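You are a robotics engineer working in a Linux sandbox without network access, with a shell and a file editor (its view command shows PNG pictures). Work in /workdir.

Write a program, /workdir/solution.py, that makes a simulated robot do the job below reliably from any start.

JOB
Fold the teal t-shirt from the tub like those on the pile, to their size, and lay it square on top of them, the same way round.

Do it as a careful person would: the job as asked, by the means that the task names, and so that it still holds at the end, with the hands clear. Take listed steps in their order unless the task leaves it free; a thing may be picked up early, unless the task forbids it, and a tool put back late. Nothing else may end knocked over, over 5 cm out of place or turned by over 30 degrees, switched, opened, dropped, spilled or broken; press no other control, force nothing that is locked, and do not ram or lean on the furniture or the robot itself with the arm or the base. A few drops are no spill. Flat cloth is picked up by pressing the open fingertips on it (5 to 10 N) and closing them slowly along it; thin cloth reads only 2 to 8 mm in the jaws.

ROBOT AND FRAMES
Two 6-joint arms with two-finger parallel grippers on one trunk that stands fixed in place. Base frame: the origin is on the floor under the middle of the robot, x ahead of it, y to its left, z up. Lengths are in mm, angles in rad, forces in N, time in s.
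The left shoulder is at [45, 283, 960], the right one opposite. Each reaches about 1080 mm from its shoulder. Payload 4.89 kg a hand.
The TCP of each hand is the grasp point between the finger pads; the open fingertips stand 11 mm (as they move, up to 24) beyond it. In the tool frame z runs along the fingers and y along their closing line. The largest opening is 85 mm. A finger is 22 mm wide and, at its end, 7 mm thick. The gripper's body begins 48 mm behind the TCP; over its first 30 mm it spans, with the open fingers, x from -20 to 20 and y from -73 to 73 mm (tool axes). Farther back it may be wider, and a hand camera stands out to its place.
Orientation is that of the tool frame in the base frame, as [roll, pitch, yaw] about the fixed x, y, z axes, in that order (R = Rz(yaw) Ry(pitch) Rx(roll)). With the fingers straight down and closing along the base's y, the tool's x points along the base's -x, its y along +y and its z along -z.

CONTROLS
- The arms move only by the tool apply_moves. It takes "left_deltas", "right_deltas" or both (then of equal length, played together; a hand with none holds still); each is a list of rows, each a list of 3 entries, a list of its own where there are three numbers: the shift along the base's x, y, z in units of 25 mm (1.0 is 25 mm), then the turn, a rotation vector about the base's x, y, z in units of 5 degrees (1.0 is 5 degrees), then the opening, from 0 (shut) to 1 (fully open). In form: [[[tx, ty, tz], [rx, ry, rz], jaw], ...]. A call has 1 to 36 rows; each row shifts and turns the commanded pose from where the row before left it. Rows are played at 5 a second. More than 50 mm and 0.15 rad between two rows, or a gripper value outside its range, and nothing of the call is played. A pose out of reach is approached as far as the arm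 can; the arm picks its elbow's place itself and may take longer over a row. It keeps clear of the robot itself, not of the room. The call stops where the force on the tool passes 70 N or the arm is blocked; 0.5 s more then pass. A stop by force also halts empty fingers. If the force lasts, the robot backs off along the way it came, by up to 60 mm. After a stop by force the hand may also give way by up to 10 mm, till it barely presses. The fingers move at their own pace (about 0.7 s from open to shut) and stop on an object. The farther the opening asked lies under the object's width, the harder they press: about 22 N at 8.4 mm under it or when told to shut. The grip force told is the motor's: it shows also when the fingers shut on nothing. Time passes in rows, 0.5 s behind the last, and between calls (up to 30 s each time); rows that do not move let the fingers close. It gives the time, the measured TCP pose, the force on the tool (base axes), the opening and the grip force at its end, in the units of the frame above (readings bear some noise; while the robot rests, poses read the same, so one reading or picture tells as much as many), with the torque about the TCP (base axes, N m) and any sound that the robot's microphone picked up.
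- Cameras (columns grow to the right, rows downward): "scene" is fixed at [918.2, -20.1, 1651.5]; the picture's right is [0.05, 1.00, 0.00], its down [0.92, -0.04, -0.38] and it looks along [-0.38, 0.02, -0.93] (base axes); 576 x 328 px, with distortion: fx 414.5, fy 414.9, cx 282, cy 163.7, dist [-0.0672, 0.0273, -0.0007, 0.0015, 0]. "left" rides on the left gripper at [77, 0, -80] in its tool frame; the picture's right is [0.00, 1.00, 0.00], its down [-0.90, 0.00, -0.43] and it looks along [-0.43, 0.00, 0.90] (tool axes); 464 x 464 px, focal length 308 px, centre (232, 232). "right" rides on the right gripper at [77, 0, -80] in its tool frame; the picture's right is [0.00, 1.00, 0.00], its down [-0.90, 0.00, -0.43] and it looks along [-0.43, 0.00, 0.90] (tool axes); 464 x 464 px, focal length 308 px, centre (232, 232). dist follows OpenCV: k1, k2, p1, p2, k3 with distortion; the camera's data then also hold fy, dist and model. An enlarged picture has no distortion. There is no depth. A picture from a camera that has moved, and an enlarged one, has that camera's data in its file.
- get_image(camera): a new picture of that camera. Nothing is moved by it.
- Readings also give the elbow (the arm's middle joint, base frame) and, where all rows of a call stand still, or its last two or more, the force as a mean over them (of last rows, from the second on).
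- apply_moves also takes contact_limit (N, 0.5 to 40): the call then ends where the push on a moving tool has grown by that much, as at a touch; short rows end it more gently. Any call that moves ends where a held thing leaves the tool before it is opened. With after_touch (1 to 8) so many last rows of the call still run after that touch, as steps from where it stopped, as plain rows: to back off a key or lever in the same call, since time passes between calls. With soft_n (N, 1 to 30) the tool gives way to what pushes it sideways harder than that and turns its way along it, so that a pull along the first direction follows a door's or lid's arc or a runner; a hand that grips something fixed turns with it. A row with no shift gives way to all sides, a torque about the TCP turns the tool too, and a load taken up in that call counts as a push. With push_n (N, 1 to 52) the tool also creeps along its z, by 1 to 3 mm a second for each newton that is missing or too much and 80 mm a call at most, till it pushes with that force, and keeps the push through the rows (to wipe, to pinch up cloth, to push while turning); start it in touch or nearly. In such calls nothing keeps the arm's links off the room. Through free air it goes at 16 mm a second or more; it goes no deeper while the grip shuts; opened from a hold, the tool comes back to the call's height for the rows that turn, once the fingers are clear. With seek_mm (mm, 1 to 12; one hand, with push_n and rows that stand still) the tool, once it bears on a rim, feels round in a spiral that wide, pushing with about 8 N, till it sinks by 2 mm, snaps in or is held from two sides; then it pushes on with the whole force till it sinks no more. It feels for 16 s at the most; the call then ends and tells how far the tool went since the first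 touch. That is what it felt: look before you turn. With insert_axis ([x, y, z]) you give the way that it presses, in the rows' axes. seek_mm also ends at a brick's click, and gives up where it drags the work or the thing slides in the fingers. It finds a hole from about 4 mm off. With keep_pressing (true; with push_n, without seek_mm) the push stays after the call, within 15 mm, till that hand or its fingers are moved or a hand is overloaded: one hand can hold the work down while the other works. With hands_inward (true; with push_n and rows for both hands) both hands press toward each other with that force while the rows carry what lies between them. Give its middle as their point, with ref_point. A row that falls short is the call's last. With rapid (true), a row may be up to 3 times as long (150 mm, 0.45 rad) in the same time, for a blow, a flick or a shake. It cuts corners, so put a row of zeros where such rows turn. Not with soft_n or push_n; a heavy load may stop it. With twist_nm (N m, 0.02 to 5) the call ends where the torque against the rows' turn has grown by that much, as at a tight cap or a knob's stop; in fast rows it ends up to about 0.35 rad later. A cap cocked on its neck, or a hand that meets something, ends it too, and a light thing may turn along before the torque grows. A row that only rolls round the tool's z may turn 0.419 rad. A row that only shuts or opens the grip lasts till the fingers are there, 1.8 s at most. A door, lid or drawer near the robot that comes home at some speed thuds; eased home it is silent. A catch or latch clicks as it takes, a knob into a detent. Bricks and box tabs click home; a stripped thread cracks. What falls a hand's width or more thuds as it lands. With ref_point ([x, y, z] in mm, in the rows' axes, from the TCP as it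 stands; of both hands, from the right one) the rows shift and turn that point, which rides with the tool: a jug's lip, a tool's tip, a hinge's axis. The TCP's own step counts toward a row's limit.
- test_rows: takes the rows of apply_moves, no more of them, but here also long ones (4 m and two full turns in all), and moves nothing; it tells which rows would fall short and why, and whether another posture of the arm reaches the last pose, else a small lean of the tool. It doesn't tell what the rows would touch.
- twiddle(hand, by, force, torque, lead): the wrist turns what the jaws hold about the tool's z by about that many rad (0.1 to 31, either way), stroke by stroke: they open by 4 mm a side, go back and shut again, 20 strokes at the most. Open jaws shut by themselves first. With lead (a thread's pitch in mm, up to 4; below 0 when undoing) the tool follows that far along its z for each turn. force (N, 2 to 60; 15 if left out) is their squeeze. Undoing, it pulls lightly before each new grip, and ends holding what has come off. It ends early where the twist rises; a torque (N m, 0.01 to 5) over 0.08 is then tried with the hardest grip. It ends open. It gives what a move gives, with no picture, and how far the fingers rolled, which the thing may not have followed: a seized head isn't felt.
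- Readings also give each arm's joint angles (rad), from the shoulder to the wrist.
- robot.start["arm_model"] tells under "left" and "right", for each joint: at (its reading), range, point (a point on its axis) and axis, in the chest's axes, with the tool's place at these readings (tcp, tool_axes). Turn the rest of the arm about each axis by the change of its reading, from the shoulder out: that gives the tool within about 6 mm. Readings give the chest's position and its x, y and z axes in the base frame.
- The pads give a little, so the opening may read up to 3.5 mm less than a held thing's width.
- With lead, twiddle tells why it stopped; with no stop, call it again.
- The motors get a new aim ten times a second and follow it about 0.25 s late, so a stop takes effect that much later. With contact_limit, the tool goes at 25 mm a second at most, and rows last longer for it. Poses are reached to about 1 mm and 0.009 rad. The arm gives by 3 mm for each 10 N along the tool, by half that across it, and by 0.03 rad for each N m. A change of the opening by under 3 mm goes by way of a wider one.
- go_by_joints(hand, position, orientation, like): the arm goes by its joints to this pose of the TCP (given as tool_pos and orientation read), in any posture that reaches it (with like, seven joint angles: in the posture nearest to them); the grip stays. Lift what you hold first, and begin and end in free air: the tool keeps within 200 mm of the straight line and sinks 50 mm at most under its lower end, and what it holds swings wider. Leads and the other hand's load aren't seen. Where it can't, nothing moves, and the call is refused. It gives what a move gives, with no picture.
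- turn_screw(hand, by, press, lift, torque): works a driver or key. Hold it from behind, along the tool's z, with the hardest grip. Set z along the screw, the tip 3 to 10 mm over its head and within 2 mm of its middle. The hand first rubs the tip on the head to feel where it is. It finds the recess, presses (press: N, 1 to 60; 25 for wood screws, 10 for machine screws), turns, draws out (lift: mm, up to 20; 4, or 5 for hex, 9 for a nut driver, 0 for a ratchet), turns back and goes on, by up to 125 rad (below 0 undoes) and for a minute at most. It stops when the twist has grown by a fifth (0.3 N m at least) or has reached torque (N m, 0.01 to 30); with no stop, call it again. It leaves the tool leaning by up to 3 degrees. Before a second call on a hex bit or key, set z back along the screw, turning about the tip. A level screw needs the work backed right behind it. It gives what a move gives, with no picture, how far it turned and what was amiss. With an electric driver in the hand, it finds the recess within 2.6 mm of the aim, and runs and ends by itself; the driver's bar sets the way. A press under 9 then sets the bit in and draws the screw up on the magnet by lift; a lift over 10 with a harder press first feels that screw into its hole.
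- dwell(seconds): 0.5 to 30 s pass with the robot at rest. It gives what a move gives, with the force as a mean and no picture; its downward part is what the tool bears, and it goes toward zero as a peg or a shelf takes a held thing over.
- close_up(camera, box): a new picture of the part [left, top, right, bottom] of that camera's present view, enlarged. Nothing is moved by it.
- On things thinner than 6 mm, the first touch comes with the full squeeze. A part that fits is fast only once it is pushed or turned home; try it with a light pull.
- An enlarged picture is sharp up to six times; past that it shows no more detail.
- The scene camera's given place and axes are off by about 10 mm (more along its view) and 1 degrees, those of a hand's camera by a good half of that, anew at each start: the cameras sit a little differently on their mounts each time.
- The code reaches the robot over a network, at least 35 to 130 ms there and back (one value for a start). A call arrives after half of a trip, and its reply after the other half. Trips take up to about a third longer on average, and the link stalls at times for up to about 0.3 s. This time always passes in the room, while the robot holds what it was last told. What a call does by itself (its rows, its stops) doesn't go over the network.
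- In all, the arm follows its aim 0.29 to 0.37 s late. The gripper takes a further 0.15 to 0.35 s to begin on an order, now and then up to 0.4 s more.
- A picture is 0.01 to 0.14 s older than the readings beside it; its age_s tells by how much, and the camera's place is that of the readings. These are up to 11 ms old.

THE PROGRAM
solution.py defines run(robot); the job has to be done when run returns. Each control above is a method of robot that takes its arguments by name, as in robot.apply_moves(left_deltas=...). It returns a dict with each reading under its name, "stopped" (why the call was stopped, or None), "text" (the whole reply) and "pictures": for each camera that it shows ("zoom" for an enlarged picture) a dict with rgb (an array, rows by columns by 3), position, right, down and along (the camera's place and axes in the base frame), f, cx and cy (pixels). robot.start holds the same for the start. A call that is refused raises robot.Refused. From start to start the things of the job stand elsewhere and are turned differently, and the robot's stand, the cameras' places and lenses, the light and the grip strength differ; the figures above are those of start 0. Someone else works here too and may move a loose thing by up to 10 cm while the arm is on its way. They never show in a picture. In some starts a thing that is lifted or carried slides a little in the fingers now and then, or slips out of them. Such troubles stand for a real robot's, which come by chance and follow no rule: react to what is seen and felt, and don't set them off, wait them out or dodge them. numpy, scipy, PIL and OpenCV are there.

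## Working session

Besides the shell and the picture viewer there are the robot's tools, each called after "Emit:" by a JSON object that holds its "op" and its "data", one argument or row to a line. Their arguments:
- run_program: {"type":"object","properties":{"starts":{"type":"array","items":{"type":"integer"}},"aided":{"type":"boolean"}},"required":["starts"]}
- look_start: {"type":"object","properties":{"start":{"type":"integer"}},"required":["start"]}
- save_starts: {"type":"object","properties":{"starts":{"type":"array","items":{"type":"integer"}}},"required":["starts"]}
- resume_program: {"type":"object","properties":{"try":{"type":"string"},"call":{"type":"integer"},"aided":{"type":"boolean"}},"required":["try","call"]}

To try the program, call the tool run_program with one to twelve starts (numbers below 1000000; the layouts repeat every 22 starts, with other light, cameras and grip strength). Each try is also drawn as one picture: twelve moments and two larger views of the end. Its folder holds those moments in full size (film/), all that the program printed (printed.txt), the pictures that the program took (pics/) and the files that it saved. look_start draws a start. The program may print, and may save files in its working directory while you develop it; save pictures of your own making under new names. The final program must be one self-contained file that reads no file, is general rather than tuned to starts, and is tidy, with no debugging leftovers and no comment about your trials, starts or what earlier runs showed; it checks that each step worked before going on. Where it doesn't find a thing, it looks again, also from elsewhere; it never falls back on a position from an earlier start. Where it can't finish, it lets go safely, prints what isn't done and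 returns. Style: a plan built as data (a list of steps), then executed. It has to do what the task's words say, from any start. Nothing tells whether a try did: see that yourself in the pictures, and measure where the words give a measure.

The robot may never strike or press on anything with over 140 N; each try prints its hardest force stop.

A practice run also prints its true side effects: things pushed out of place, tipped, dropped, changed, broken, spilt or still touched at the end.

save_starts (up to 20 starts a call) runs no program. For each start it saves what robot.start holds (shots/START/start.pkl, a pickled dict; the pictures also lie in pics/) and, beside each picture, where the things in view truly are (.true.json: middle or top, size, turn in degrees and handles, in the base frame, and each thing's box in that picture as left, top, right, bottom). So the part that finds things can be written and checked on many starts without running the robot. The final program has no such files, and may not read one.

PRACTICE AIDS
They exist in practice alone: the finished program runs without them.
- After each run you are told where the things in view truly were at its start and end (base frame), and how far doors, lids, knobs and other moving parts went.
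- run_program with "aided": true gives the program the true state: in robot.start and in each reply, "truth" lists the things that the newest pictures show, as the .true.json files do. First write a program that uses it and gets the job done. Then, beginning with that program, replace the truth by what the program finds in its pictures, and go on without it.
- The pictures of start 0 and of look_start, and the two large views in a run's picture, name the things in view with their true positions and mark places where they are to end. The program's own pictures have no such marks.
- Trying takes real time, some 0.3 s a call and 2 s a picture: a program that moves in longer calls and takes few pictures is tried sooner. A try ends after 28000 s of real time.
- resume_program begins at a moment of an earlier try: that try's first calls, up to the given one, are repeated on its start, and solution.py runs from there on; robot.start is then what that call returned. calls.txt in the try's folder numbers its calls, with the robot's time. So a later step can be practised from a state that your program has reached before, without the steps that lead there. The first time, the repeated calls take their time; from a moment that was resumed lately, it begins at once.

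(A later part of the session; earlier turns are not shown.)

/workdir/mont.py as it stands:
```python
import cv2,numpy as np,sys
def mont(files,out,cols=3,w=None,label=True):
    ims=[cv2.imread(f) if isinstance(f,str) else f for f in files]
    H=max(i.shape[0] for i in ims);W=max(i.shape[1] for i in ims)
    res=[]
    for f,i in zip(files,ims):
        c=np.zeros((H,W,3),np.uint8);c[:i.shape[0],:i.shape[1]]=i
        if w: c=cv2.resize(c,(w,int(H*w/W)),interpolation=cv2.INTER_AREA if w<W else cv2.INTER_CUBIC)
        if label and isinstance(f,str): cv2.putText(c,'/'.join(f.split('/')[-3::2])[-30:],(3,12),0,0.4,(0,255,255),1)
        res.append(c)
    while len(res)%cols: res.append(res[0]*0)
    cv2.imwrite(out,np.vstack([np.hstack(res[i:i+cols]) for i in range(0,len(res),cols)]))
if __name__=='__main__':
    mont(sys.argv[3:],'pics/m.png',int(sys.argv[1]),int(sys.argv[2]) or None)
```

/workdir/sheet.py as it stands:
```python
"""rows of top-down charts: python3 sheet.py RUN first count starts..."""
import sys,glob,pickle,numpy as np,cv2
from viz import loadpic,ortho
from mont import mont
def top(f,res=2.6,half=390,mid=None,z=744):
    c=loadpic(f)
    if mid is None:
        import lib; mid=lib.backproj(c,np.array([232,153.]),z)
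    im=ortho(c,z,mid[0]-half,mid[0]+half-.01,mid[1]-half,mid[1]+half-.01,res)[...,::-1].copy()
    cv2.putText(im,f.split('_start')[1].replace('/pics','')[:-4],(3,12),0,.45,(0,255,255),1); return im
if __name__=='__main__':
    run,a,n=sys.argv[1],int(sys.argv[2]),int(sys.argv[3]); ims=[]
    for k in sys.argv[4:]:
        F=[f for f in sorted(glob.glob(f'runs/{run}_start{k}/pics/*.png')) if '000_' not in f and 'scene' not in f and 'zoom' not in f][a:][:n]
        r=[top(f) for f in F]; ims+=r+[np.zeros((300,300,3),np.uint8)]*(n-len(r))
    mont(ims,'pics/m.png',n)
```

```bash
cd /workdir; sed -n 291,560p src/e_job.py
```

```text
            return
        self.see_pile()
        if any(misfit(self.pile, self.pile_home) > IN_PLACE):
            self.slide_pile(self.pile_home)
        if any(misfit(self.pile, self.pile_home) > IN_PLACE):
            raise Trouble("the pile is not back in its place")
        self.pile_away = False

    # ------------------------------------------------------------ handling cloth

    def spot(self, xy, yaw, lean=(0.0, 0.0)):
        return pose(np.clip(xy, self.table.low + 14, self.table.high - 14), self.z, yaw, lean)

    def pinch(self, routes, opening=0.5):
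        """Pinches the cloth at the start of the handiest route and gives the rest of that route."""
        arms, route = self.arms, self.arms.plan(routes)
        middle = np.mean([path[0] for path in route.values()], axis=0)
        wide = {h: path[0] + np.r_[((path[0] - middle)[:2] / 2).clip(-35, 35), 140, 0, 0, 0] for h, path in route.items()}
        self.go({h: [wide[h], raised(path[0], 55)] for h, path in route.items()}, BRISK, jaw={h: opening for h in route})
        empty = list(route)
        for attempt in range(3):
            above = {h: [route[h][0] - np.r_[9 * tool_turn(route[h][0]).apply(UP), 0, 0, 0]] for h in empty}
            self.go(above, exact=True, release={h: opening + 0.12 * attempt for h in empty if attempt})
            jaws = [arms.jaw[empty[0]]] + list(np.linspace(arms.jaw[empty[0]], 0, 5)) + [0]
            arms.play({h: [STILL + [float(j)] for j in jaws] for h in empty}, push_n=7 + attempt)
            empty = [h for h in empty if arms.width(h) < 1.7]
            if not empty:
                self.holding |= set(route)
                return {h: path[1:] for h, path in route.items()}
        raise Trouble(f"the {empty[0]} hand pinched no cloth")

    def pinch_tips(self, ends):
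        self.pinch([{h: [self.spot(*self.cloth.tip(end))] for h, end in ends.items()}])

    def let_go(self, away=(0.0, 0.0)):
        """Opens the hands and draws them off the cloth, first along it and then up."""
        aside = {h: self.arms.at(h) + np.r_[away, 6, 0, 0, 0] for h in HANDS if h in self.holding}
        self.holding.clear()
        self.go({h: [p, raised(p, 110)] for h, p in aside.items()}, release={h: 0.4 for h in aside})

    def work_cloth(self, routes, away, pace):
        self.go(self.pinch(routes), pace)
        self.let_go(away)

    def trail(self):
        """Lets the shirt hang from the left hand and draws it out along the table; gives the line."""
        z = self.z
        start = np.array([max(self.table.low[0] + 230, 500), self.table.low[1] + 100])
        end = start + (110, 530)
        yaw = wrist_yaw(LEFT, end, bearing(end - start), 180)
        self.go({LEFT: [raised(self.arms.at(LEFT), 200), pose(start, z + 530, yaw),
                        pose(start + 0.95 * (end - start), z + 50, yaw), pose(end, z + 14, yaw)]})
        return start, end

    def spread(self, depth, shift=0.0, lead=0.0):
        """Lifts the shirt with both hands, pulls the held edge straight and lays the shirt out away
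        from the robot, shifted to the left. A left hand that holds a cuff leads, being higher
        at first and further on at last, so that the body hangs square and the sleeve is drawn out."""
        arms, work, z = self.arms, self.work, self.z
        spots = {h: arms.at(h) for h in HANDS}
        span = np.linalg.norm((spots[LEFT] - spots[RIGHT])[:2]) - 38
        yaws = {h: nearest_turn(WORK_BEARING + 90, p[3].clip(-120, 120), 180) for h, p in spots.items()}

        def hold(along, height, ahead=0.0, higher=0.0):
            return {h: pose(work.point(along + ahead * (h == LEFT), shift + s * span / 2 + max(0, span / 2 - 215)),
                            z + height + s * higher / 2, yaws[h], -s * (25 + height / 30) * left_of(work.way)) for h, s in SIDE.items()}

        last = min(215, depth - 210)
        first = last - depth - 25
        start = hold(first, depth + 25, 0, lead)
        turn = nearest_turn(WORK_BEARING + 90 - bearing(spots[LEFT] - spots[RIGHT]), 0)
        middle = (spots[LEFT] + spots[RIGHT])[:2] / 2
        lift = carried(spots, [((middle + work.point(first, shift)) / 2, turn / 2, z + 90 + depth / 2, (0, 0))])
        for h in HANDS:
            lift[h][0][3:] = (spots[h] + start[h])[3:] / 2
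        self.go({h: [raised(spots[h], 150), lift[h][0], start[h]] for h in HANDS})
        reach = (min(520, span + 190) - span) / 2
        self.go({h: [arms.at(h) + np.r_[s * reach * left_of(work.way), 0, 0, 0, 0]] for h, s in SIDE.items()}, 12, contact_limit=3)
        span = np.linalg.norm((arms.at(LEFT) - arms.at(RIGHT))[:3]) - 14
        self.go(joined(hold(first + 20, depth + 5, 0, lead), hold(last - 30, 55, lead / 3), hold(last, 14, lead)))
        self.let_go()

    def set_aside(self, hand):
        """Lowers the shirt from one hand onto the free part of the table."""
        now, self.shirt_place = self.arms.at(hand), self.work.point(85 + 45 * SIDE[hand], -100)
        yaw = wrist_yaw(hand, self.shirt_place, now[3], 180)
        self.go({h: [self.standby[h]] for h in HANDS if h != hand})
        self.go({hand: [raised(now, max(0, self.z + 380 - now[2])), pose(self.shirt_place, self.z + 420, yaw),
                        pose(self.shirt_place, self.z + 90, yaw)]})
        self.let_go()

    def withdraw(self, hands):
        arms = self.arms
        arms.set_jaws({h: max(0.5, arms.jaw[h]) for h in hands})
        arms.move({h: [raised(arms.at(h), max(0, self.z + 250 - arms.at(h)[2]))] for h in hands})

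    def recover(self):
        """Sets down what the hands hold, lets go and lifts them clear."""
        with suppress(Trouble, self.robot.Refused):
            self.arms.rest()
            held = [h for h in HANDS if h in self.holding and self.arms.width(h) > 0.9][:1]
            self.holding = set(held)
            if held:
                self.withdraw([h for h in HANDS if h not in held])
                self.set_aside(*held)
        self.holding.clear()
        with suppress(self.robot.Refused):
            self.withdraw(HANDS)

    # ------------------------------------------------------------ unfolding

    def make_room(self):
        """Before a new start, takes the shirt away from the pile and puts the pile back."""
        if self.stacked or self.pile_away:
            cloth, pile = self.see_shirt(self.shirt_place, 25, 520, None), self.pile
            if pile.distance(cloth.points).min() < 40:
                inner = cloth.chart.xy[ndimage.binary_erosion(cloth.mask, iterations=11)]
                beyond = (abs(pile.local(inner)) - (pile.length / 2, pile.width / 2)).max(axis=1)
                pick = np.argmin(np.linalg.norm(inner - self.work.middle, axis=1) - 20 * abs(beyond).clip(0, 45))
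                self.pinch([{LEFT: [pose(inner[pick], self.pile_top + 8 if beyond[pick] < 40 else self.z, bearing(pile.way))]}])
                self.set_aside(LEFT)
            self.stacked = False
            self.return_pile()

    def shake_out(self):
        """Hangs the shirt by its lowest tip twice over and lays it out between the last two tips."""
        self.pinch_tips({LEFT: self.see_shirt(self.shirt_place, height=480).end_toward(heading(-150))})
        start, end = self.trail()
        self.let_go()
        self.pinch_tips({LEFT: self.see_shirt((start + end) / 2).end_toward(start - end)})
        start, end = self.trail()
        near, z = end + unit(start - end) * 440, self.table.z + 4
        self.cloth = Cloth(self.look(near, z, 430, bearing(end - start), RIGHT), near, z)
        self.pinch_tips({RIGHT: self.cloth.end_toward(start - end)})
        self.spread(380)

    def lay_again(self, body):
        """Lays the shirt out again by the hem corner and the cuff of one side, face down if the arms
        allow. Where no sides can be told, it goes by the nearest tip and the corner farthest from it."""
        cloth, work = body.cloth, self.work
        if body.is_known():
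            holds = [(body.corner(side), body.cuff(side), (body.sleeve(side) < 30) / 2, BY_A_SIDE) for side in (1, -1)]
            holds += [(body.cuff(side), body.cuff(-side), 1.6, BY_THE_TIPS) for side in (1, -1)]
        else:
            tip = cloth.end_toward(-work.way)
            far = max((cloth.end_toward(work.way / 2 + side * left_of(work.way)) for side in (1, -1)),
                      key=lambda end: np.linalg.norm(end - tip) - cloth.bulk(end) / 3)
            manner = BY_THE_TIPS if np.linalg.norm(far - tip) > 440 else BY_GUESS
            holds = [(far, tip, 0, manner), (tip, far, 0, manner)]

        def cost(hold):
            right, left, drawback, _ = hold
            turn = abs(nearest_turn(WORK_BEARING + 90 - bearing(left - right), 0))
            keeps_face = left_of(left - right) @ (cloth.middle - right) > 0
            reach = np.linalg.norm(right - ARM_FOOT[RIGHT][:2])
            return 3 * (turn > 125 or reach > 1050) + (keeps_face == body.face_up()) + drawback + reach / 1e4

        right, left, _, manner = min(holds, key=cost)
        if np.linalg.norm(left - right) < 200:
            raise Trouble("the shirt lies in a heap")
        self.pinch_tips({RIGHT: right, LEFT: left})
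        self.spread(**manner)

    def lay_flat(self):
        """Gets the shirt to lie flat and face down, with its collar to the left."""
        for attempt in range(6):
            self.body = body = Body(self.see_shirt())
            if body.is_flat(36 + 4 * attempt) and not body.face_up() and body.frame.way[1] > 0.85:
                return
            if attempt >= (5 if body.is_known() else 3):
                break
            self.lay_again(body)
        raise Trouble("the shirt will not lie flat")

    # ------------------------------------------------------------ folding

    def fold_in(self, side):
        """Turns a side of the shirt in toward its centre line, by the hem corner and the cuff."""
        body, line = self.body, self.line
        inward = -side * left_of(line.way)
        (hem, _), (cuff, yaw) = body.cloth.tip(body.corner(side)), body.cloth.tip(body.cuff(side))
        hem_flap, cuff_flap = side * line.local([hem, cuff])[:, 1] - self.width / 2
        spots = {RIGHT: self.spot(hem, bearing(inward), 30 * inward), LEFT: self.spot(cuff, yaw, 15 * inward)}
        turns = {RIGHT: turned_over(spots[RIGHT], inward, max(46, hem_flap - HEM_TAKE_UP[side]), self.z, 14, 50),
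                 LEFT: turned_over(spots[LEFT], inward, max(40, cuff_flap - CUFF_TAKE_UP), self.z, 18)}
        self.work_cloth([joined(spots, turns)], 40 * inward, 32)
        self.body = Body(self.see_shirt(thickness=6), [line.way])

    def fold_far_side(self):
        """Makes the first fold, and sets the centre line by where its crease has come to lie."""
        self.width = self.pile.width - 6
        self.line = line = self.body.centre_line()
        before = self.body.edge(NEAR)[0].middle
        self.fold_in(FAR)
        body = self.body
        drift = (body.edge(NEAR)[0].middle - before) @ left_of(line.way)
        middle = line.local(body.edge(FAR, CHEST)[0].middle)[1] + self.width / 2
        self.line = Box(line.point(0, np.clip(middle, drift - 15, drift + 15)), line.way)
        self.demand("the far side did not fold straight", body.edge(FAR, (WAIST[0], CHEST[1]))[1] / 22,
                    abs(body.frame.width - (BODY_WIDTH + self.width) / 2) / 60)

    def fold_near_side(self):
        self.fold_in(NEAR)
        near, far = [self.body.edge(side, CHEST)[0] for side in (NEAR, FAR)]
        self.strip = strip = Box((near.middle + far.middle) / 2, near.way + far.way)
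        strip.width = 2 * strip.local(near.middle)[1]
        self.demand("the near side did not fold straight", abs(strip.width - self.width) / 35,
                    (abs(strip.local(self.cloth.outline)[:, 1]).max() - self.width / 2) / 60)

    def fold_in_half(self):
        """Draws the strip taut by its hem, toward the right arm, and lays the hem on the shoulders."""
        cloth, strip, way = self.cloth, self.strip, self.strip.way
        along, across = strip.local(cloth.outline).T
        collar = strip.point(along.max())[1]
        pull = collar - max(self.table.low[1] + 265, min(collar - 70, 330)) + max(0, BODY_LENGTH - np.ptp(along))
        crease = along.min() + BODY_LENGTH - self.pile.length - 7
        hem = across[along < along.min() + 70]
        apart = np.clip(strip.width - 60, np.ptp(hem) - 48, np.ptp(hem) - 23)
        paths = []
        for side, grip in ((NEAR, hem.max() - 24), (FAR, hem.min() + 24)):
            spot = self.spot(cloth.end_of(Box(strip.point(0, grip), -way), 18), bearing(way) + 90)
            start = strip.local(spot[:2])[0]
            drawn = pose(strip.point(start - pull, side * apart / 2), self.z + 30, spot[3], 20 * way)
            paths.append([spot, drawn] + turned_over(drawn, way, crease - start, self.z, 26))
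        self.work_cloth([dict(zip(hands, paths)) for hands in (HANDS, HANDS[::-1])], 30 * way, 36)
        self.packet = Box(strip.point(crease - pull + self.pile.length / 2), way)
        self.see_packet()

    def see_packet(self):
        self.packet = box_round(self.see_shirt(self.packet.middle, 14, 450).outline, self.packet.way)
        self.check_size(self.packet, 34)

    def check_size(self, box, bulge):
        """The shirt, whose box is given, may fall short of the pile's size or bulge beyond it only so far."""
        size, outline = np.array([self.pile.length, self.pile.width]), self.cloth.outline
        self.demand("the folded shirt has not the pile's size and shape", *(size - (box.length, box.width)) / 27,
                    *(np.ptp(box.local(outline), axis=0) - size) / bulge, box.distance(outline).max() / 24)

    # ------------------------------------------------------------ stacking

    def stack(self):
        """Lifts the folded shirt by the corners of its fold and lays it on the pile, print up."""
        self.see_packet()
        packet, pile = self.packet, self.pile
        grips = {h: Box(packet.point(0, -side * (packet.width / 2 - 26)), -packet.way) for h, side in SIDE.items()}
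        spots = {h: self.spot(self.cloth.end_of(line, FOLD_INSET), bearing(packet.way) + 90) for h, line in grips.items()}
        route = hung_and_laid(spots, self.pile_top + 4, pile.point(FOLD_INSET + 5 - packet.length / 2), -pile.way, packet.length - FOLD_INSET)
        self.work_cloth([joined(spots, route)], -30 * pile.way, 32)
        self.stacked, self.shirt_place = True, pile.middle
        self.see_pile()
        self.check_size(self.top, 44)
        self.demand("the shirt did not land square on the pile", *misfit(self.top, pile) / SQUARE)

    def check_stack(self):
        """The shirt must lie square on the pile, with its print up and toward the fold like the others'."""
        printed = self.cloth.printed
        if len(printed) < 600 or self.top.local(printed.mean(axis=0))[0] > 6:
            raise Trouble("the shirt does not lie the same way round as the others")
        self.check_size(self.top, 44)
        self.demand("the shirt does not lie square on the pile", *misfit(self.top, self.pile) / SQUARE)

    def stand_back(self):
        self.go({h: [self.standby[h]] for h in HANDS}, BRISK)
```

```bash
cd /workdir; ./mk.sh a_arms.py b_sight.py c_table.py d_cloth.py e_job.py f_plan.py dev.py x_main.py; rm -f log.txt; timeout 500 python3 dry.py 19 2>&1 | tail -20; grep -n "GATE\|TOP\|PILE\|PRINT" log.txt | cut -c1-220 | tail -30
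```

```text
19 call 12 feel the table ['feel_table', 'carry_out'] {('left', 'low')} [535. 180. 751.] [ 430. -555. 1113.]
19 call 54 fold the far s ['work_cloth', 'fold_in'] {('table', 12)} [536. 110. 779.] [ 586. -213.  771.]
19 call 55 fold the far s ['let_go', 'work_cloth', 'fold_in'] {('table', 12)} [496. 107. 895.] [ 546. -216.  887.]
19 PRINT Could not lay the shirt on the pile: the shirt did not land square on the pile
19 t 256.0 pics 26 cpu 4
105:GATE the far side did not fold straight [0.05 0.01] 
120:GATE the near side did not fold straigh [0.03 0.05] 
133:GATE the folded shirt has not the pile' [-0.17 -0.06  0.21  0.11  0.06] 
137:PILE [387,677] way -13.4 236x211 []
145:PILE [441,391] way 14.9 236x210 []
149:GATE the folded shirt has not the pile' [ 0.11  0.19 -0.02 -0.09  0.05] 
160:PILE [445,380] way 17.1 236x210 []
161:TOP [448,372] way 17.9 242x208 out 1 extent [244. 210.] local [ 0. -9.] print 997 [-23.  14.] TRUE None None None None
162:GATE the folded shirt has not the pile' [-0.21  0.08  0.18  0.01  0.06] 
163:GATE the shirt did not land square on t [1.05 0.33] REFUSE
164:PRINT Could not lay the shirt on the pile: the shirt did not land square on the pile
181:PILE [445,372] way 17.1 236x210 []
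189:PILE [393,671] way -13.4 235x210 []
191:STOPPED AT NEW START
```

Emit:
{"op": "run_program", "data": {
  "starts": [41,42,43,44,45,47,49,52,34,35,51,53],
  "aided": true
}}

```text
start 41: the program ran to its end; ended at 608 s after 218 calls; force stops 0; side effects: ts tub was pushed out of place; picture: runs/024_start41/film.png
truly, at the start (base frame, mm): teal t-shirt middle [737.0, -187.0, 777.0], its own corners (two of the hem, then the upper outer ends) [[734.0, -270.0, 741.0], [711.0, -185.0, 741.0], [835.0, -156.0, 741.0], [667.0, -250.0, 742.0]], the middle of its top edge [796.0, -98.0, 742.0], 16% lying open; washing tub middle [375.0, -73.0, 775.0], turned -36.0 degrees
truly, at the end (base frame, mm): teal t-shirt middle [578.0, -128.0, 772.0], its own corners (two of the hem, then the upper outer ends) [[549.0, -11.0, 742.0], [584.0, -226.0, 742.0], [606.0, -109.0, 777.0], [608.0, -162.0, 756.0]], the middle of its top edge [666.0, -143.0, 749.0], 17% lying open

start 42: the program ran to its end; ended at 297 s after 126 calls; force stops 1, the hardest at 70 N; side effects: none; picture: runs/024_start42/film.png
truly, at the start (base frame, mm): teal t-shirt middle [784.0, -93.0, 777.0], its own corners (two of the hem, then the upper outer ends) [[779.0, -176.0, 741.0], [757.0, -90.0, 741.0], [882.0, -64.0, 741.0], [712.0, -154.0, 742.0]], the middle of its top edge [845.0, -5.0, 742.0], 16% lying open; washing tub middle [423.0, 6.0, 775.0], turned -19.0 degrees
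truly, at the end (base frame, mm): teal t-shirt middle [441.0, 744.0, 797.0], its own corners (two of the hem, then the upper outer ends) [[497.0, 832.0, 786.0], [537.0, 698.0, 788.0], [469.0, 764.0, 795.0], [463.0, 742.0, 809.0]], the middle of its top edge [567.0, 763.0, 774.0], 28% lying open

start 43: the program ran to its end; ended at 321 s after 126 calls; force stops 1, the hardest at 70 N; side effects: none; picture: runs/024_start43/film.png
truly, at the start (base frame, mm): teal t-shirt middle [832.0, 106.0, 777.0], its own corners (two of the hem, then the upper outer ends) [[850.0, 25.0, 742.0], [806.0, 100.0, 741.0], [919.0, 160.0, 741.0], [780.0, 27.0, 742.0]], the middle of its top edge [867.0, 206.0, 742.0], 16% lying open; washing tub middle [575.0, 216.0, 775.0], turned -10.0 degrees
truly, at the end (base frame, mm): teal t-shirt middle [598.0, 942.0, 796.0], its own corners (two of the hem, then the upper outer ends) [[694.0, 1021.0, 783.0], [654.0, 859.0, 783.0], [628.0, 959.0, 792.0], [637.0, 893.0, 808.0]], the middle of its top edge [727.0, 961.0, 777.0], 29% lying open

start 44: the program ran to its end; ended at 557 s after 207 calls; force stops 0; side effects: none; picture: runs/024_start44/film.png
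truly, at the start (base frame, mm): teal t-shirt middle [806.0, 35.0, 777.0], its own corners (two of the hem, then the upper outer ends) [[820.0, -47.0, 742.0], [780.0, 31.0, 741.0], [896.0, 85.0, 741.0], [750.0, -40.0, 742.0]], the middle of its top edge [847.0, 134.0, 742.0], 16% lying open; washing tub middle [479.0, 142.0, 775.0], turned 24.0 degrees
truly, at the end (base frame, mm): teal t-shirt middle [469.0, 821.0, 797.0], its own corners (two of the hem, then the upper outer ends) [[545.0, 858.0, 800.0], [549.0, 787.0, 792.0], [526.0, 828.0, 794.0], [492.0, 806.0, 805.0]], the middle of its top edge [600.0, 820.0, 774.0], 27% lying open

start 45: the program ran to its end; ended at 361 s after 146 calls; force stops 0; side effects: none; picture: runs/024_start45/film.png
truly, at the start (base frame, mm): teal t-shirt middle [772.0, 19.0, 777.0], its own corners (two of the hem, then the upper outer ends) [[745.0, -59.0, 742.0], [747.0, 28.0, 741.0], [875.0, 20.0, 741.0], [687.0, -21.0, 742.0]], the middle of its top edge [855.0, 87.0, 742.0], 16% lying open
truly, at the end (base frame, mm): teal t-shirt middle [481.0, 836.0, 797.0], its own corners (two of the hem, then the upper outer ends) [[496.0, 963.0, 783.0], [595.0, 835.0, 796.0], [506.0, 848.0, 787.0], [546.0, 818.0, 809.0]], the middle of its top edge [590.0, 879.0, 783.0], 26% lying open

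start 47: the program ran to its end; ended at 323 s after 126 calls; force stops 0; side effects: none; picture: runs/024_start47/film.png
truly, at the start (base frame, mm): teal t-shirt middle [660.0, -15.0, 777.0], its own corners (two of the hem, then the upper outer ends) [[635.0, -94.0, 741.0], [635.0, -6.0, 741.0], [763.0, -12.0, 741.0], [575.0, -56.0, 742.0]], the middle of its top edge [741.0, 54.0, 742.0], 16% lying open; washing tub middle [415.0, 16.0, 775.0], turned 7.0 degrees
truly, at the end (base frame, mm): teal t-shirt middle [454.0, 770.0, 795.0], its own corners (two of the hem, then the upper outer ends) [[493.0, 860.0, 792.0], [545.0, 771.0, 791.0], [473.0, 804.0, 791.0], [495.0, 759.0, 809.0]], the middle of its top edge [579.0, 802.0, 771.0], 28% lying open

start 49: the program ran to its end; ended at 349 s after 135 calls; force stops 0; side effects: none; picture: runs/024_start49/film.png
truly, at the start (base frame, mm): teal t-shirt middle [775.0, 191.0, 777.0], its own corners (two of the hem, then the upper outer ends) [[735.0, 118.0, 742.0], [753.0, 204.0, 741.0], [877.0, 173.0, 741.0], [684.0, 167.0, 742.0]], the middle of its top edge [869.0, 242.0, 742.0], 16% lying open; washing tub middle [487.0, 320.0, 775.0], turned 17.0 degrees
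truly, at the end (base frame, mm): teal t-shirt middle [501.0, 969.0, 796.0], its own corners (two of the hem, then the upper outer ends) [[591.0, 1039.0, 791.0], [559.0, 843.0, 801.0], [523.0, 1011.0, 801.0], [577.0, 940.0, 791.0]], the middle of its top edge [629.0, 963.0, 769.0], 29% lying open

start 52: the program ran to its end; ended at 568 s after 207 calls; force stops 0; side effects: none; picture: runs/024_start52/film.png
truly, at the start (base frame, mm): teal t-shirt middle [702.0, 300.0, 777.0], its own corners (two of the hem, then the upper outer ends) [[685.0, 219.0, 742.0], [677.0, 307.0, 741.0], [805.0, 313.0, 741.0], [622.0, 252.0, 742.0]], the middle of its top edge [777.0, 376.0, 743.0], 16% lying open; washing tub middle [412.0, 339.0, 775.0], turned -22.0 degrees
truly, at the end (base frame, mm): teal t-shirt middle [430.0, 1141.0, 798.0], its own corners (two of the hem, then the upper outer ends) [[517.0, 1210.0, 784.0], [495.0, 1063.0, 783.0], [452.0, 1151.0, 786.0], [501.0, 1139.0, 802.0]], the middle of its top edge [556.0, 1093.0, 780.0], 28% lying open

start 34: the program ran to its end; ended at 403 s after 153 calls; force stops 0; side effects: none; picture: runs/024_start34/film.png
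truly, at the start (base frame, mm): teal t-shirt middle [703.0, 311.0, 777.0], its own corners (two of the hem, then the upper outer ends) [[693.0, 228.0, 741.0], [677.0, 314.0, 741.0], [803.0, 333.0, 741.0], [628.0, 254.0, 742.0]], the middle of its top edge [770.0, 394.0, 742.0], 16% lying open; washing tub middle [486.0, 401.0, 775.0], turned 0.0 degrees
truly, at the end (base frame, mm): teal t-shirt middle [486.0, 1141.0, 800.0], its own corners (two of the hem, then the upper outer ends) [[588.0, 1205.0, 791.0], [551.0, 1091.0, 783.0], [504.0, 1142.0, 807.0], [554.0, 1094.0, 801.0]], the middle of its top edge [607.0, 1099.0, 783.0], 26% lying open

start 35: the program ran to its end; ended at 309 s after 126 calls; force stops 0; side effects: none; picture: runs/024_start35/film.png
truly, at the start (base frame, mm): teal t-shirt middle [796.0, 66.0, 777.0], its own corners (two of the hem, then the upper outer ends) [[783.0, -16.0, 741.0], [770.0, 71.0, 741.0], [897.0, 84.0, 741.0], [719.0, 13.0, 742.0]], the middle of its top edge [866.0, 146.0, 742.0], 16% lying open; washing tub middle [574.0, 138.0, 775.0], turned 30.0 degrees
truly, at the end (base frame, mm): teal t-shirt middle [571.0, 844.0, 797.0], its own corners (two of the hem, then the upper outer ends) [[611.0, 960.0, 786.0], [649.0, 797.0, 783.0], [580.0, 868.0, 794.0], [635.0, 858.0, 784.0]], the middle of its top edge [700.0, 867.0, 768.0], 31% lying open

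start 51: the program ran to its end; ended at 436 s after 164 calls; force stops 0; side effects: none; picture: runs/024_start51/film.png
truly, at the start (base frame, mm): teal t-shirt middle [866.0, 281.0, 777.0], its own corners (two of the hem, then the upper outer ends) [[836.0, 204.0, 742.0], [842.0, 291.0, 741.0], [969.0, 276.0, 741.0], [779.0, 245.0, 742.0]], the middle of its top edge [953.0, 343.0, 742.0], 16% lying open; washing tub middle [527.0, 326.0, 775.0], turned -27.0 degrees
truly, at the end (base frame, mm): teal t-shirt middle [496.0, 1139.0, 798.0], its own corners (two of the hem, then the upper outer ends) [[544.0, 1254.0, 783.0], [581.0, 1090.0, 801.0], [514.0, 1129.0, 792.0], [539.0, 1168.0, 786.0]], the middle of its top edge [625.0, 1175.0, 783.0], 29% lying open

start 53: the program ran to its end; ended at 339 s after 135 calls; force stops 1, the hardest at 70 N; side effects: none; picture: runs/024_start53/film.png
truly, at the start (base frame, mm): teal t-shirt middle [869.0, 190.0, 777.0], its own corners (two of the hem, then the upper outer ends) [[890.0, 110.0, 741.0], [843.0, 184.0, 741.0], [954.0, 248.0, 741.0], [819.0, 110.0, 742.0]], the middle of its top edge [901.0, 292.0, 742.0], 16% lying open; washing tub middle [590.0, 314.0, 775.0], turned 17.0 degrees
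truly, at the end (base frame, mm): teal t-shirt middle [536.0, 1028.0, 794.0], its own corners (two of the hem, then the upper outer ends) [[640.0, 1097.0, 778.0], [628.0, 931.0, 786.0], [547.0, 1067.0, 797.0], [575.0, 1017.0, 808.0]], the middle of its top edge [653.0, 1081.0, 771.0], 29% lying open
```

```bash
cd /workdir; python3 summ.py 024 41 42 43 44 2>&1 | cut -c1-260
```

```text
== 41 force does not lie square
   fill 0.99 [365,-6] way -3.0 354x348 A 131 blunt [9, 15] stray [0, 2] slv [117, 72] print 0 sh [351, 349]
   fill 0.99 [608,-208] way 96.0 411x345 A 144 blunt [8, 21] stray [1, 3] slv [95, 64] print 0 sh [409, 369]
   fill 0.99 [595,-233] way 93.0 420x330 A 140 blunt [11, 20] stray [1, 1] slv [105, 68] print 0 sh [411, 354]
   fill 0.99 [600,-240] way 96.0 397x334 A 134 blunt [18, 24] stray [1, 1] slv [94, 73] print 0 sh [387, 353]
   fill 0.98 [598,-238] way 93.0 395x329 A 132 blunt [31, 23] stray [4, 2] slv [113, 57] print 0 sh [391, 357]
   fill 0.99 [605,-239] way 93.0 423x321 A 141 blunt [22, 18] stray [3, 3] slv [125, 58] print 1 sh [414, 370]
   PRINT Could not lay the shirt flat: the shirt will not lie flat x 1
   fill 0.80 [379,81] way -9.0 355x360 A 120 blunt [113, 13] stray [14, 25] slv [65, 119] print 0 sh [309, 336]
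   fill 0.99 [365,44] way -3.0 358x346 A 131 blunt [12, 23] stray [2, 1] slv [84, 109] print 0 sh [356, 351]
   fill 0.98 [604,-237] way 96.0 443x335 A 154 blunt [21, 32] stray [3, 1] slv [93, 81] print 1003 sh [413, 423]
   fill 1.00 [608,-251] way 93.0 469x320 A 161 blunt [15, 11] stray [1, 1] slv [121, 68] print 0 sh [444, 442]
   PROFILE 1 15:-94/52 60:-94/72 120:-95/91 180:-99/94 240:-98/99 300:-99/100 360:-100/104 410:-101/98
   PACKET [604,31] way 94.7 213x207 out 18 extent [233. 216.] -100:-105/100 -70:-103/104 -35:-102/103 0:-105/105 35:-105/108 70:-106/103 100:-84/84
   TOP [444,399] way 16.4 229x215 out 11 extent [243. 224.] local [ 0. -0.] print 1522 [-49.   1.]  true off -3,4 turn 0.4
   TOP [383,698] way -8.5 231x216 out 10 extent [243. 225.] local [-0. -0.] print 1438 [-46.   2.]  true off -2,7 turn 0.5
   PRINT Could not have the shirt square on the pile: forced x 1
== 42 force None
   fill 1.00 [370,85] way 0.0 352x348 A 126 blunt [2, 6] stray [1, 2] slv [108, 76] print 27 sh [346, 332]
   fill 0.99 [610,-109] way 96.0 454x346 A 159 blunt [19, 22] stray [1, 2] slv [96, 60] print 0 sh [431, 423]
   PROFILE 1 15:-81/102 60:-86/108 120:-92/107 180:-94/104 240:-98/100 300:-100/96 360:-106/94 410:-109/89
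   PACKET [590,162] way 93.5 221x201 out 11 extent [234. 205.] -100:-97/98 -70:-101/102 -35:-101/102 0:-101/102 35:-101/101 70:-101/97 100:-85/94
   TOP [442,428] way -13.3 234x217 out 8 extent [243. 228.] local [0. 0.] print 1532 [-32.  -3.]  true off -2,1 turn -0.3
   TOP [445,746] way 15.4 235x216 out 9 extent [243. 228.] local [0. 0.] print 1504 [-32.  -2.]  true off -1,2 turn 0.4
   PRINT The shirt lies folded on the pile. x 1
== 43 force None
   fill 1.00 [465,304] way -9.0 352x347 A 127 blunt [17, 6] stray [1, 2] slv [92, 103] print 27 sh [340, 348]
   fill 1.00 [696,22] way 96.0 455x347 A 164 blunt [11, 10] stray [1, 2] slv [98, 88] print 0 sh [430, 430]
   PROFILE 1 15:-96/87 60:-95/99 120:-96/106 180:-98/108 240:-98/110 300:-98/107 360:-101/109 410:-102/102
   PACKET [657,214] way 93.9 224x208 out 9 extent [236. 214.] -100:-103/105 -70:-103/103 -35:-104/105 0:-102/107 35:-105/104 70:-105/102 100:-105/80
   TOP [492,479] way -11.3 235x215 out 14 extent [252. 238.] local [-0.  1.] print 1419 [-35.  20.]  true off -5,6 turn 3.7
   TOP [603,942] way -0.9 234x217 out 17 extent [252. 239.] local [-0.  5.] print 1500 [-34.  22.]  true off -4,12 turn 2.1
   PRINT The shirt lies folded on the pile. x 1
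== 44 force has not the pile
   fill 0.85 [560,424] way -72.0 510x305 A 99 blunt [29, 53] stray [131, 10] slv [-78, 7] print 1332 sh [214, 428]
   fill 0.99 [348,186] way 3.0 396x346 A 136 blunt [7, 19] stray [1, 2] slv [37, 106] print 0 sh [384, 362]
   fill 1.00 [610,-28] way 96.0 466x341 A 168 blunt [13, 25] stray [1, 3] slv [88, 95] print 0 sh [441, 437]
   PROFILE 1 15:-82/87 60:-93/96 120:-97/100 180:-100/97 240:-100/95 300:-100/90 360:-101/91 410:-97/92
   PACKET [581,216] way 94.7 231x200 out 11 extent [248. 206.] -100:-101/101 -70:-101/98 -35:-102/99 0:-101/100 35:-97/102 70:-92/102 100:-82/102
   PRINT Could not fold the shirt in half: forced x 1
   fill 1.01 [356,249] way -9.0 382x350 A 139 blunt [4, 3] stray [2, 1] slv [95, 90] print 272 sh [361, 374]
   fill 1.00 [593,-21] way 96.0 443x332 A 152 blunt [4, 14] stray [1, 2] slv [86, 79] print 1181 sh [409, 421]
   fill 1.01 [629,-28] way 99.0 457x345 A 161 blunt [4, 10] stray [1, 2] slv [91, 61] print 0 sh [430, 429]
   PROFILE 1 15:-98/81 60:-100/82 120:-106/83 180:-111/83 240:-115/77 300:-121/76 360:-126/73 410:-116/70
   PACKET [619,219] way 98.0 229x196 out 15 extent [247. 202.] -100:-99/99 -70:-97/98 -35:-98/98 0:-100/100 35:-100/100 70:-98/98 100:-84/96
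   TOP [432,481] way -17.0 245x206 out 7 extent [255. 214.] local [0. 0.] print 1539 [-32.  -4.]  true off -4,-8 turn -3.0
   TOP [473,825] way 3.4 245x206 out 7 extent [255. 212.] local [-0. -0.] print 1473 [-29.  -5.]  true off -4,-7 turn -3.6
   PRINT The shirt lies folded on the pile. x 1
```

```bash
cd /workdir; cat summ.py; cat pk.py; cat zs.py
```

```text
"""short table of a batch"""
import sys,re,numpy as np
run=sys.argv[1]
for k in sys.argv[2:]:
    L=open(f'runs/{run}_start{k}/log.txt').read().split('\n'); print('==',k,*[l[8:] for l in L if l.startswith('VARIANT')])
    tops=[i for i,l in enumerate(L) if l.startswith('TOP ')]; seen=set()
    for i,l in enumerate(L):
        if l.startswith('BODY') and not L[i+1].startswith('PROFILE'): print('  ',l[5:])
        if l.startswith('PROFILE 1') or l.startswith('PACKET') or l.startswith('STRIP') or 'Traceback' in l: print('  ',l[:170])
        if l.startswith('PRINT') and l[:40] not in seen: seen.add(l[:40]); print('  ',l[:150],'x',sum(m==l for m in L))
        if l.startswith('GATE') and 'REFUSE' in l: print('  ',l)
        if i in tops[:1]+tops[-1:]:
            red=re.search(r"'red', \[([-\d.]+), ([-\d.]+), [\d.]+\], ([-\d.]+)",L[i-1]); te=re.search(r"TRUE \[([-\d.]+), ([-\d.]+)",l); off=''
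            if red and te:
                rx,ry,yaw=map(float,red.groups()); a=np.radians(yaw+90); d=np.array([float(te.group(1))-rx,float(te.group(2))-ry])
                off=f"true off {d@[np.cos(a),np.sin(a)]:.0f},{d@[-np.sin(a),np.cos(a)]:.0f} turn {float(re.search(r'way ([-.0-9]+)',l).group(1))-yaw-90:.1f}"
            print('  ',l.split('TRUE')[0],off)
"""flat, packet and top side by side"""
import sys,glob,re,cv2,numpy as np
from sheet import top; from mont import mont
run=sys.argv[1]; ims=[]
for k in sys.argv[2:]:
    d=f'runs/{run}_start{k}'; F=[f for f in sorted(glob.glob(d+'/pics/*.png')) if '000_' not in f and 'zoom' not in f and 'scene' not in f]; n=-1; got={}
    for l in open(d+'/log.txt'):
        if re.match(r'#\d+ pic ',l): n+=1
        if l.startswith('STAGE fold the far'): got['flat']=n
        if l.startswith('STAGE fold the shirt in'): got['strip']=n
        if l.startswith('STAGE bring'): got['packet']=n
        if l.startswith('TOP '): got.setdefault('top',n); got['end']=n
    for key,(res,half,z) in dict(flat=(2.2,330,744),strip=(2.2,330,744),packet=(1.2,180,754),top=(1.2,180,793),end=(1.2,180,793)).items():
        ims.append(cv2.resize(top(F[got[key]],res,half,z=z),(300,300)) if key in got else np.zeros((300,300,3),np.uint8))
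mont(ims,'pics/m.png',5)
"""zoom pictures side by side: python3 zs.py RUN idx,idx,... starts"""
import sys,glob,cv2,numpy as np
from mont import mont
run=sys.argv[1]; idx=[int(i) for i in sys.argv[2].split(',')]; ims=[]; S=int(__import__('os').environ.get('S',320))
for k in sys.argv[3:]:
    F=sorted(glob.glob(f'runs/{run}_start{k}/pics/*zoom*.png'))
    for i in idx:
        if -len(F)<=i<len(F):
            im=cv2.resize(cv2.imread(F[i]),(S,S),interpolation=cv2.INTER_AREA); cv2.putText(im,f'{k}/{F[i].split("/")[-1][:3]}',(3,14),0,.5,(0,255,255),1)
        else: im=np.zeros((S,S,3),np.uint8)
        ims.append(im)
mont(ims,'pics/m.png',int(__import__('os').environ.get('C',len(idx))))
```

```bash
cd /workdir; python3 summ.py 024 45 47 49 52 34 35 51 53 2>&1 | cut -c1-230
```

```text
== 45 force None
   fill 0.88 [569,316] way -51.0 402x355 A 81 blunt [14, 15] stray [30, 166] slv [-195, 14] print 240 sh [161, 329]
   fill 0.95 [662,392] way -111.0 400x321 A 131 blunt [25, 14] stray [3, 3] slv [81, 80] print 1246 sh [344, 398]
   fill 1.00 [377,142] way 3.0 366x344 A 129 blunt [10, 17] stray [1, 1] slv [83, 106] print 0 sh [359, 343]
   fill 0.98 [603,-83] way 96.0 445x342 A 159 blunt [27, 40] stray [6, 4] slv [93, 84] print 0 sh [421, 411]
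   PROFILE 1 15:-57/79 60:-76/94 120:-93/98 180:-95/100 240:-94/99 300:-94/99 360:-101/96 410:-104/97
   PACKET [570,174] way 92.4 213x201 out 11 extent [228. 211.] -100:-99/97 -70:-101/98 -35:-104/100 0:-107/101 35:-99/102 70:-96/102 100:-89/89
   TOP [432,446] way -26.1 220x209 out 10 extent [233. 224.] local [0. 0.] print 1268 [-35.  -3.]  true off -3,-5 turn -1.1
   TOP [484,842] way 30.3 225x209 out 8 extent [235. 223.] local [ 0. -0.] print 1295 [-35.  -5.]  true off -3,-2 turn -0.7
   PRINT The shirt lies folded on the pile. x 1
== 47 force None
   fill 1.00 [359,101] way -3.0 363x349 A 136 blunt [9, 10] stray [1, 2] slv [108, 86] print 12 sh [361, 361]
   fill 1.00 [611,-125] way 96.0 464x345 A 167 blunt [6, 20] stray [2, 3] slv [85, 84] print 65 sh [442, 436]
   PROFILE 1 15:-86/85 60:-91/89 120:-92/91 180:-91/94 240:-93/95 300:-94/93 360:-100/92 410:-99/92
   PACKET [598,147] way 95.6 230x195 out 16 extent [247. 200.] -100:-97/98 -70:-100/98 -35:-99/98 0:-99/99 35:-96/99 70:-97/96 100:-82/95
   TOP [430,410] way -15.3 244x204 out 8 extent [253. 218.] local [-0. -0.] print 1414 [-26.  -7.]  true off -2,-6 turn -1.3
   TOP [455,771] way 22.1 246x205 out 8 extent [254. 217.] local [ 0. -0.] print 1378 [-24.  -8.]  true off -1,-4 turn -1.9
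   PRINT The shirt lies folded on the pile. x 1
== 49 force None
   fill 0.82 [568,594] way -84.0 527x316 A 119 blunt [12, 107] stray [4, 12] slv [-73, 55] print 1504 sh [482, 330]
   fill 1.01 [365,368] way -3.0 373x344 A 136 blunt [6, 1] stray [1, 1] slv [105, 101] print 0 sh [368, 359]
   fill 1.00 [614,116] way 96.0 439x343 A 154 blunt [7, 12] stray [1, 1] slv [96, 83] print 0 sh [412, 416]
   PROFILE 1 15:-93/91 60:-93/98 120:-98/101 180:-101/98 240:-102/87 300:-100/88 360:-101/96 410:-97/94
   PACKET [613,218] way 91.5 218x198 out 13 extent [232. 213.] -100:-98/110 -70:-101/109 -35:-98/102 0:-99/99 35:-100/92 70:-101/99 100:-96/99
   TOP [441,466] way -10.3 238x216 out 15 extent [255. 239.] local [-0.  3.] print 1558 [-28.  16.]  true off -1,3 turn 4.7
   TOP [503,964] way -7.0 238x217 out 14 extent [257. 236.] local [-0.  1.] print 1560 [-26.  18.]  true off 2,9 turn 2.0
   PRINT The shirt lies folded on the pile. x 1
== 52 force None
   fill 1.01 [379,457] way -3.0 368x351 A 136 blunt [7, 8] stray [1, 1] slv [101, 96] print 1 sh [361, 358]
   fill 0.99 [635,215] way 96.0 455x346 A 167 blunt [7, 28] stray [1, 3] slv [97, 97] print 0 sh [431, 433]
   PROFILE 1 15:-91/71 60:-88/82 120:-88/88 180:-92/94 240:-94/99 300:-94/101 360:-96/101 410:-97/97
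   PACKET [618,288] way 88.8 242x194 out 16 extent [261. 206.] -100:-102/102 -70:-98/99 -35:-97/97 0:-98/98 35:-97/95 70:-96/94 100:-96/92
   GATE the folded shirt has not the pile' [-0.56  0.31  1.    0.12  0.67] REFUSE
   PRINT Could not fold the shirt in half: the folded shirt has not the pile's size and shape x 1
   fill 0.78 [576,319] way 30.0 353x351 A 69 blunt [26, 46] stray [172, 14] slv [76, -160] print 26 sh [268, 122]
   fill 0.99 [589,288] way 81.0 394x329 A 137 blunt [9, 12] stray [5, 2] slv [116, 23] print 0 sh [387, 387]
   fill 0.99 [599,227] way 78.0 440x329 A 148 blunt [8, 16] stray [4, 2] slv [130, 9] print 0 sh [425, 401]
   fill 1.01 [608,209] way 84.0 444x314 A 149 blunt [6, 5] stray [3, 1] slv [130, 36] print 0 sh [433, 407]
   PROFILE 1 15:-86/63 60:-91/71 120:-94/81 180:-100/85 240:-106/90 300:-109/94 360:-107/96 410:-86/90
   PACKET [630,310] way 83.5 217x206 out 15 extent [239. 213.] -100:-107/97 -70:-105/102 -35:-103/103 0:-106/102 35:-102/105 70:-97/104 100:-76/97
   TOP [436,557] way -16.9 238x211 out 9 extent [254. 221.] local [0. 0.] print 1469 [-33. -10.]  true off -7,0 turn -1.9
   TOP [438,1146] way -5.8 237x214 out 11 extent [255. 222.] local [-0.  5.] print 1466 [-29.  -8.]  true off -5,5 turn -2.8
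   PRINT The shirt lies folded on the pile. x 1
== 34 force None
   fill 0.85 [561,301] way 39.0 414x345 A 79 blunt [17, 35] stray [1, 37] slv [31, -177] print 9 sh [337, 153]
   fill 0.96 [620,275] way 93.0 454x317 A 149 blunt [31, 11] stray [5, 2] slv [113, 47] print 1448 sh [428, 430]
   fill 0.94 [621,205] way 90.0 444x328 A 150 blunt [36, 20] stray [6, 2] slv [116, 44] print 0 sh [436, 414]
   fill 1.00 [606,206] way 87.0 461x329 A 161 blunt [14, 7] stray [11, 2] slv [129, 42] print 0 sh [453, 431]
   fill 1.00 [617,206] way 93.0 455x329 A 158 blunt [13, 28] stray [2, 1] slv [104, 80] print 0 sh [429, 427]
   PROFILE 1 15:-66/62 60:-76/82 120:-87/91 180:-91/95 240:-94/96 300:-96/98 360:-103/97 410:-107/93
   PACKET [606,311] way 87.1 215x199 out 15 extent [233. 205.] -100:-98/100 -70:-101/102 -35:-99/101 0:-99/101 35:-100/101 70:-100/99 100:-90/88
   TOP [438,574] way -15.8 231x194 out 10 extent [251. 212.] local [1. 4.] print 1545 [-38.   3.]  true off -10,3 turn -0.8
   TOP [496,1147] way -11.9 231x198 out 9 extent [250. 213.] local [ 1. 14.] print 1538 [-37.   7.]  true off -8,8 turn -1.9
   PRINT The shirt lies folded on the pile. x 1
== 35 force None
   fill 1.00 [472,212] way -3.0 343x346 A 122 blunt [8, 14] stray [1, 2] slv [100, 92] print 51 sh [340, 328]
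   fill 0.99 [700,-19] way 96.0 448x337 A 154 blunt [10, 26] stray [2, 2] slv [98, 81] print 0 sh [414, 417]
   PROFILE 1 15:-68/66 60:-74/85 120:-90/99 180:-97/108 240:-100/108 300:-103/107 360:-108/109 410:-105/102
   PACKET [672,217] way 90.0 221x214 out 19 extent [240. 222.] -100:-109/113 -70:-107/107 -35:-105/103 0:-107/109 35:-107/109 70:-107/109 100:-103/97
   TOP [484,467] way -27.5 238x227 out 9 extent [246. 240.] local [ 0. -0.] print 1587 [-23.   4.]  
   TOP [574,844] way 19.6 238x227 out 8 extent [246. 238.] local [0. 0.] print 1586 [-23.   5.]  
   PRINT The shirt lies folded on the pile. x 1
== 51 force None
   fill 0.83 [659,603] way -48.0 381x356 A 76 blunt [22, 12] stray [16, 65] slv [-206, 31] print 146 sh [134, 310]
   fill 0.99 [706,704] way -102.0 390x311 A 132 blunt [37, 4] stray [2, 1] slv [116, 95] print 1418 sh [361, 388]
   fill 1.01 [462,479] way -6.0 376x347 A 130 blunt [4, 3] stray [1, 1] slv [106, 84] print 941 sh [341, 375]
   fill 1.01 [678,244] way 96.0 414x332 A 145 blunt [4, 8] stray [2, 1] slv [80, 96] print 1418 sh [410, 373]
   fill 1.01 [678,185] way 90.0 420x332 A 146 blunt [3, 8] stray [1, 2] slv [118, 34] print 3 sh [408, 398]
   fill 1.00 [662,221] way 90.0 468x348 A 168 blunt [4, 4] stray [1, 0] slv [98, 76] print 0 sh [448, 430]
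   PROFILE 1 15:-79/67 60:-82/78 120:-89/89 180:-94/96 240:-99/101 300:-102/106 360:-105/107 410:-108/101
   PACKET [643,288] way 90.5 226x210 out 11 extent [239. 216.] -100:-106/102 -70:-106/102 -35:-106/106 0:-105/107 35:-105/107 70:-105/103 100:-101/81
   TOP [487,565] way -12.7 242x210 out 12 extent [259. 221.] local [-0.  5.] print 1340 [-37.  11.]  true off -15,9 turn 1.3
   TOP [504,1144] way 13.6 240x213 out 14 extent [256. 220.] local [-0. 19.] print 1387 [-34.  17.]  true off -15,17 turn 0.6
   PRINT The shirt lies folded on the pile. x 1
== 53 force None
   fill 0.79 [588,166] way 36.0 440x325 A 84 blunt [57, 68] stray [32, 58] slv [60, -107] print 1084 sh [342, 189]
   fill 1.00 [668,169] way 90.0 376x344 A 129 blunt [2, 4] stray [2, 2] slv [62, 50] print 1303 sh [372, 360]
   fill 1.00 [699,118] way 96.0 448x332 A 153 blunt [3, 31] stray [1, 2] slv [96, 84] print 2 sh [426, 412]
   PROFILE 1 15:-87/72 60:-94/85 120:-100/91 180:-104/88 240:-103/86 300:-101/84 360:-101/91 410:-95/94
   PACKET [715,225] way 98.6 222x206 out 14 extent [238. 218.] -100:-96/102 -70:-94/104 -35:-102/106 0:-107/104 35:-111/103 70:-110/94 100:-88/75
   TOP [496,398] way -6.0 236x219 out 17 extent [256. 238.] local [-0.  2.] print 1461 [-30.  25.]  true off 5,4 turn 9.0
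   TOP [539,1028] way 16.6 235x219 out 16 extent [252. 238.] local [-1.  3.] print 1487 [-28.  26.]  true off 5,6 turn 7.6
   PRINT The shirt lies folded on the pile. x 1
```

```bash
cd /workdir; python3 pk.py 024 41 42 43 44 45 47; cp pics/m.png pics/m1.png; python3 pk.py 024 49 52 34 35 51 53; cp pics/m.png pics/m2.png
```

```text
(no output)
```

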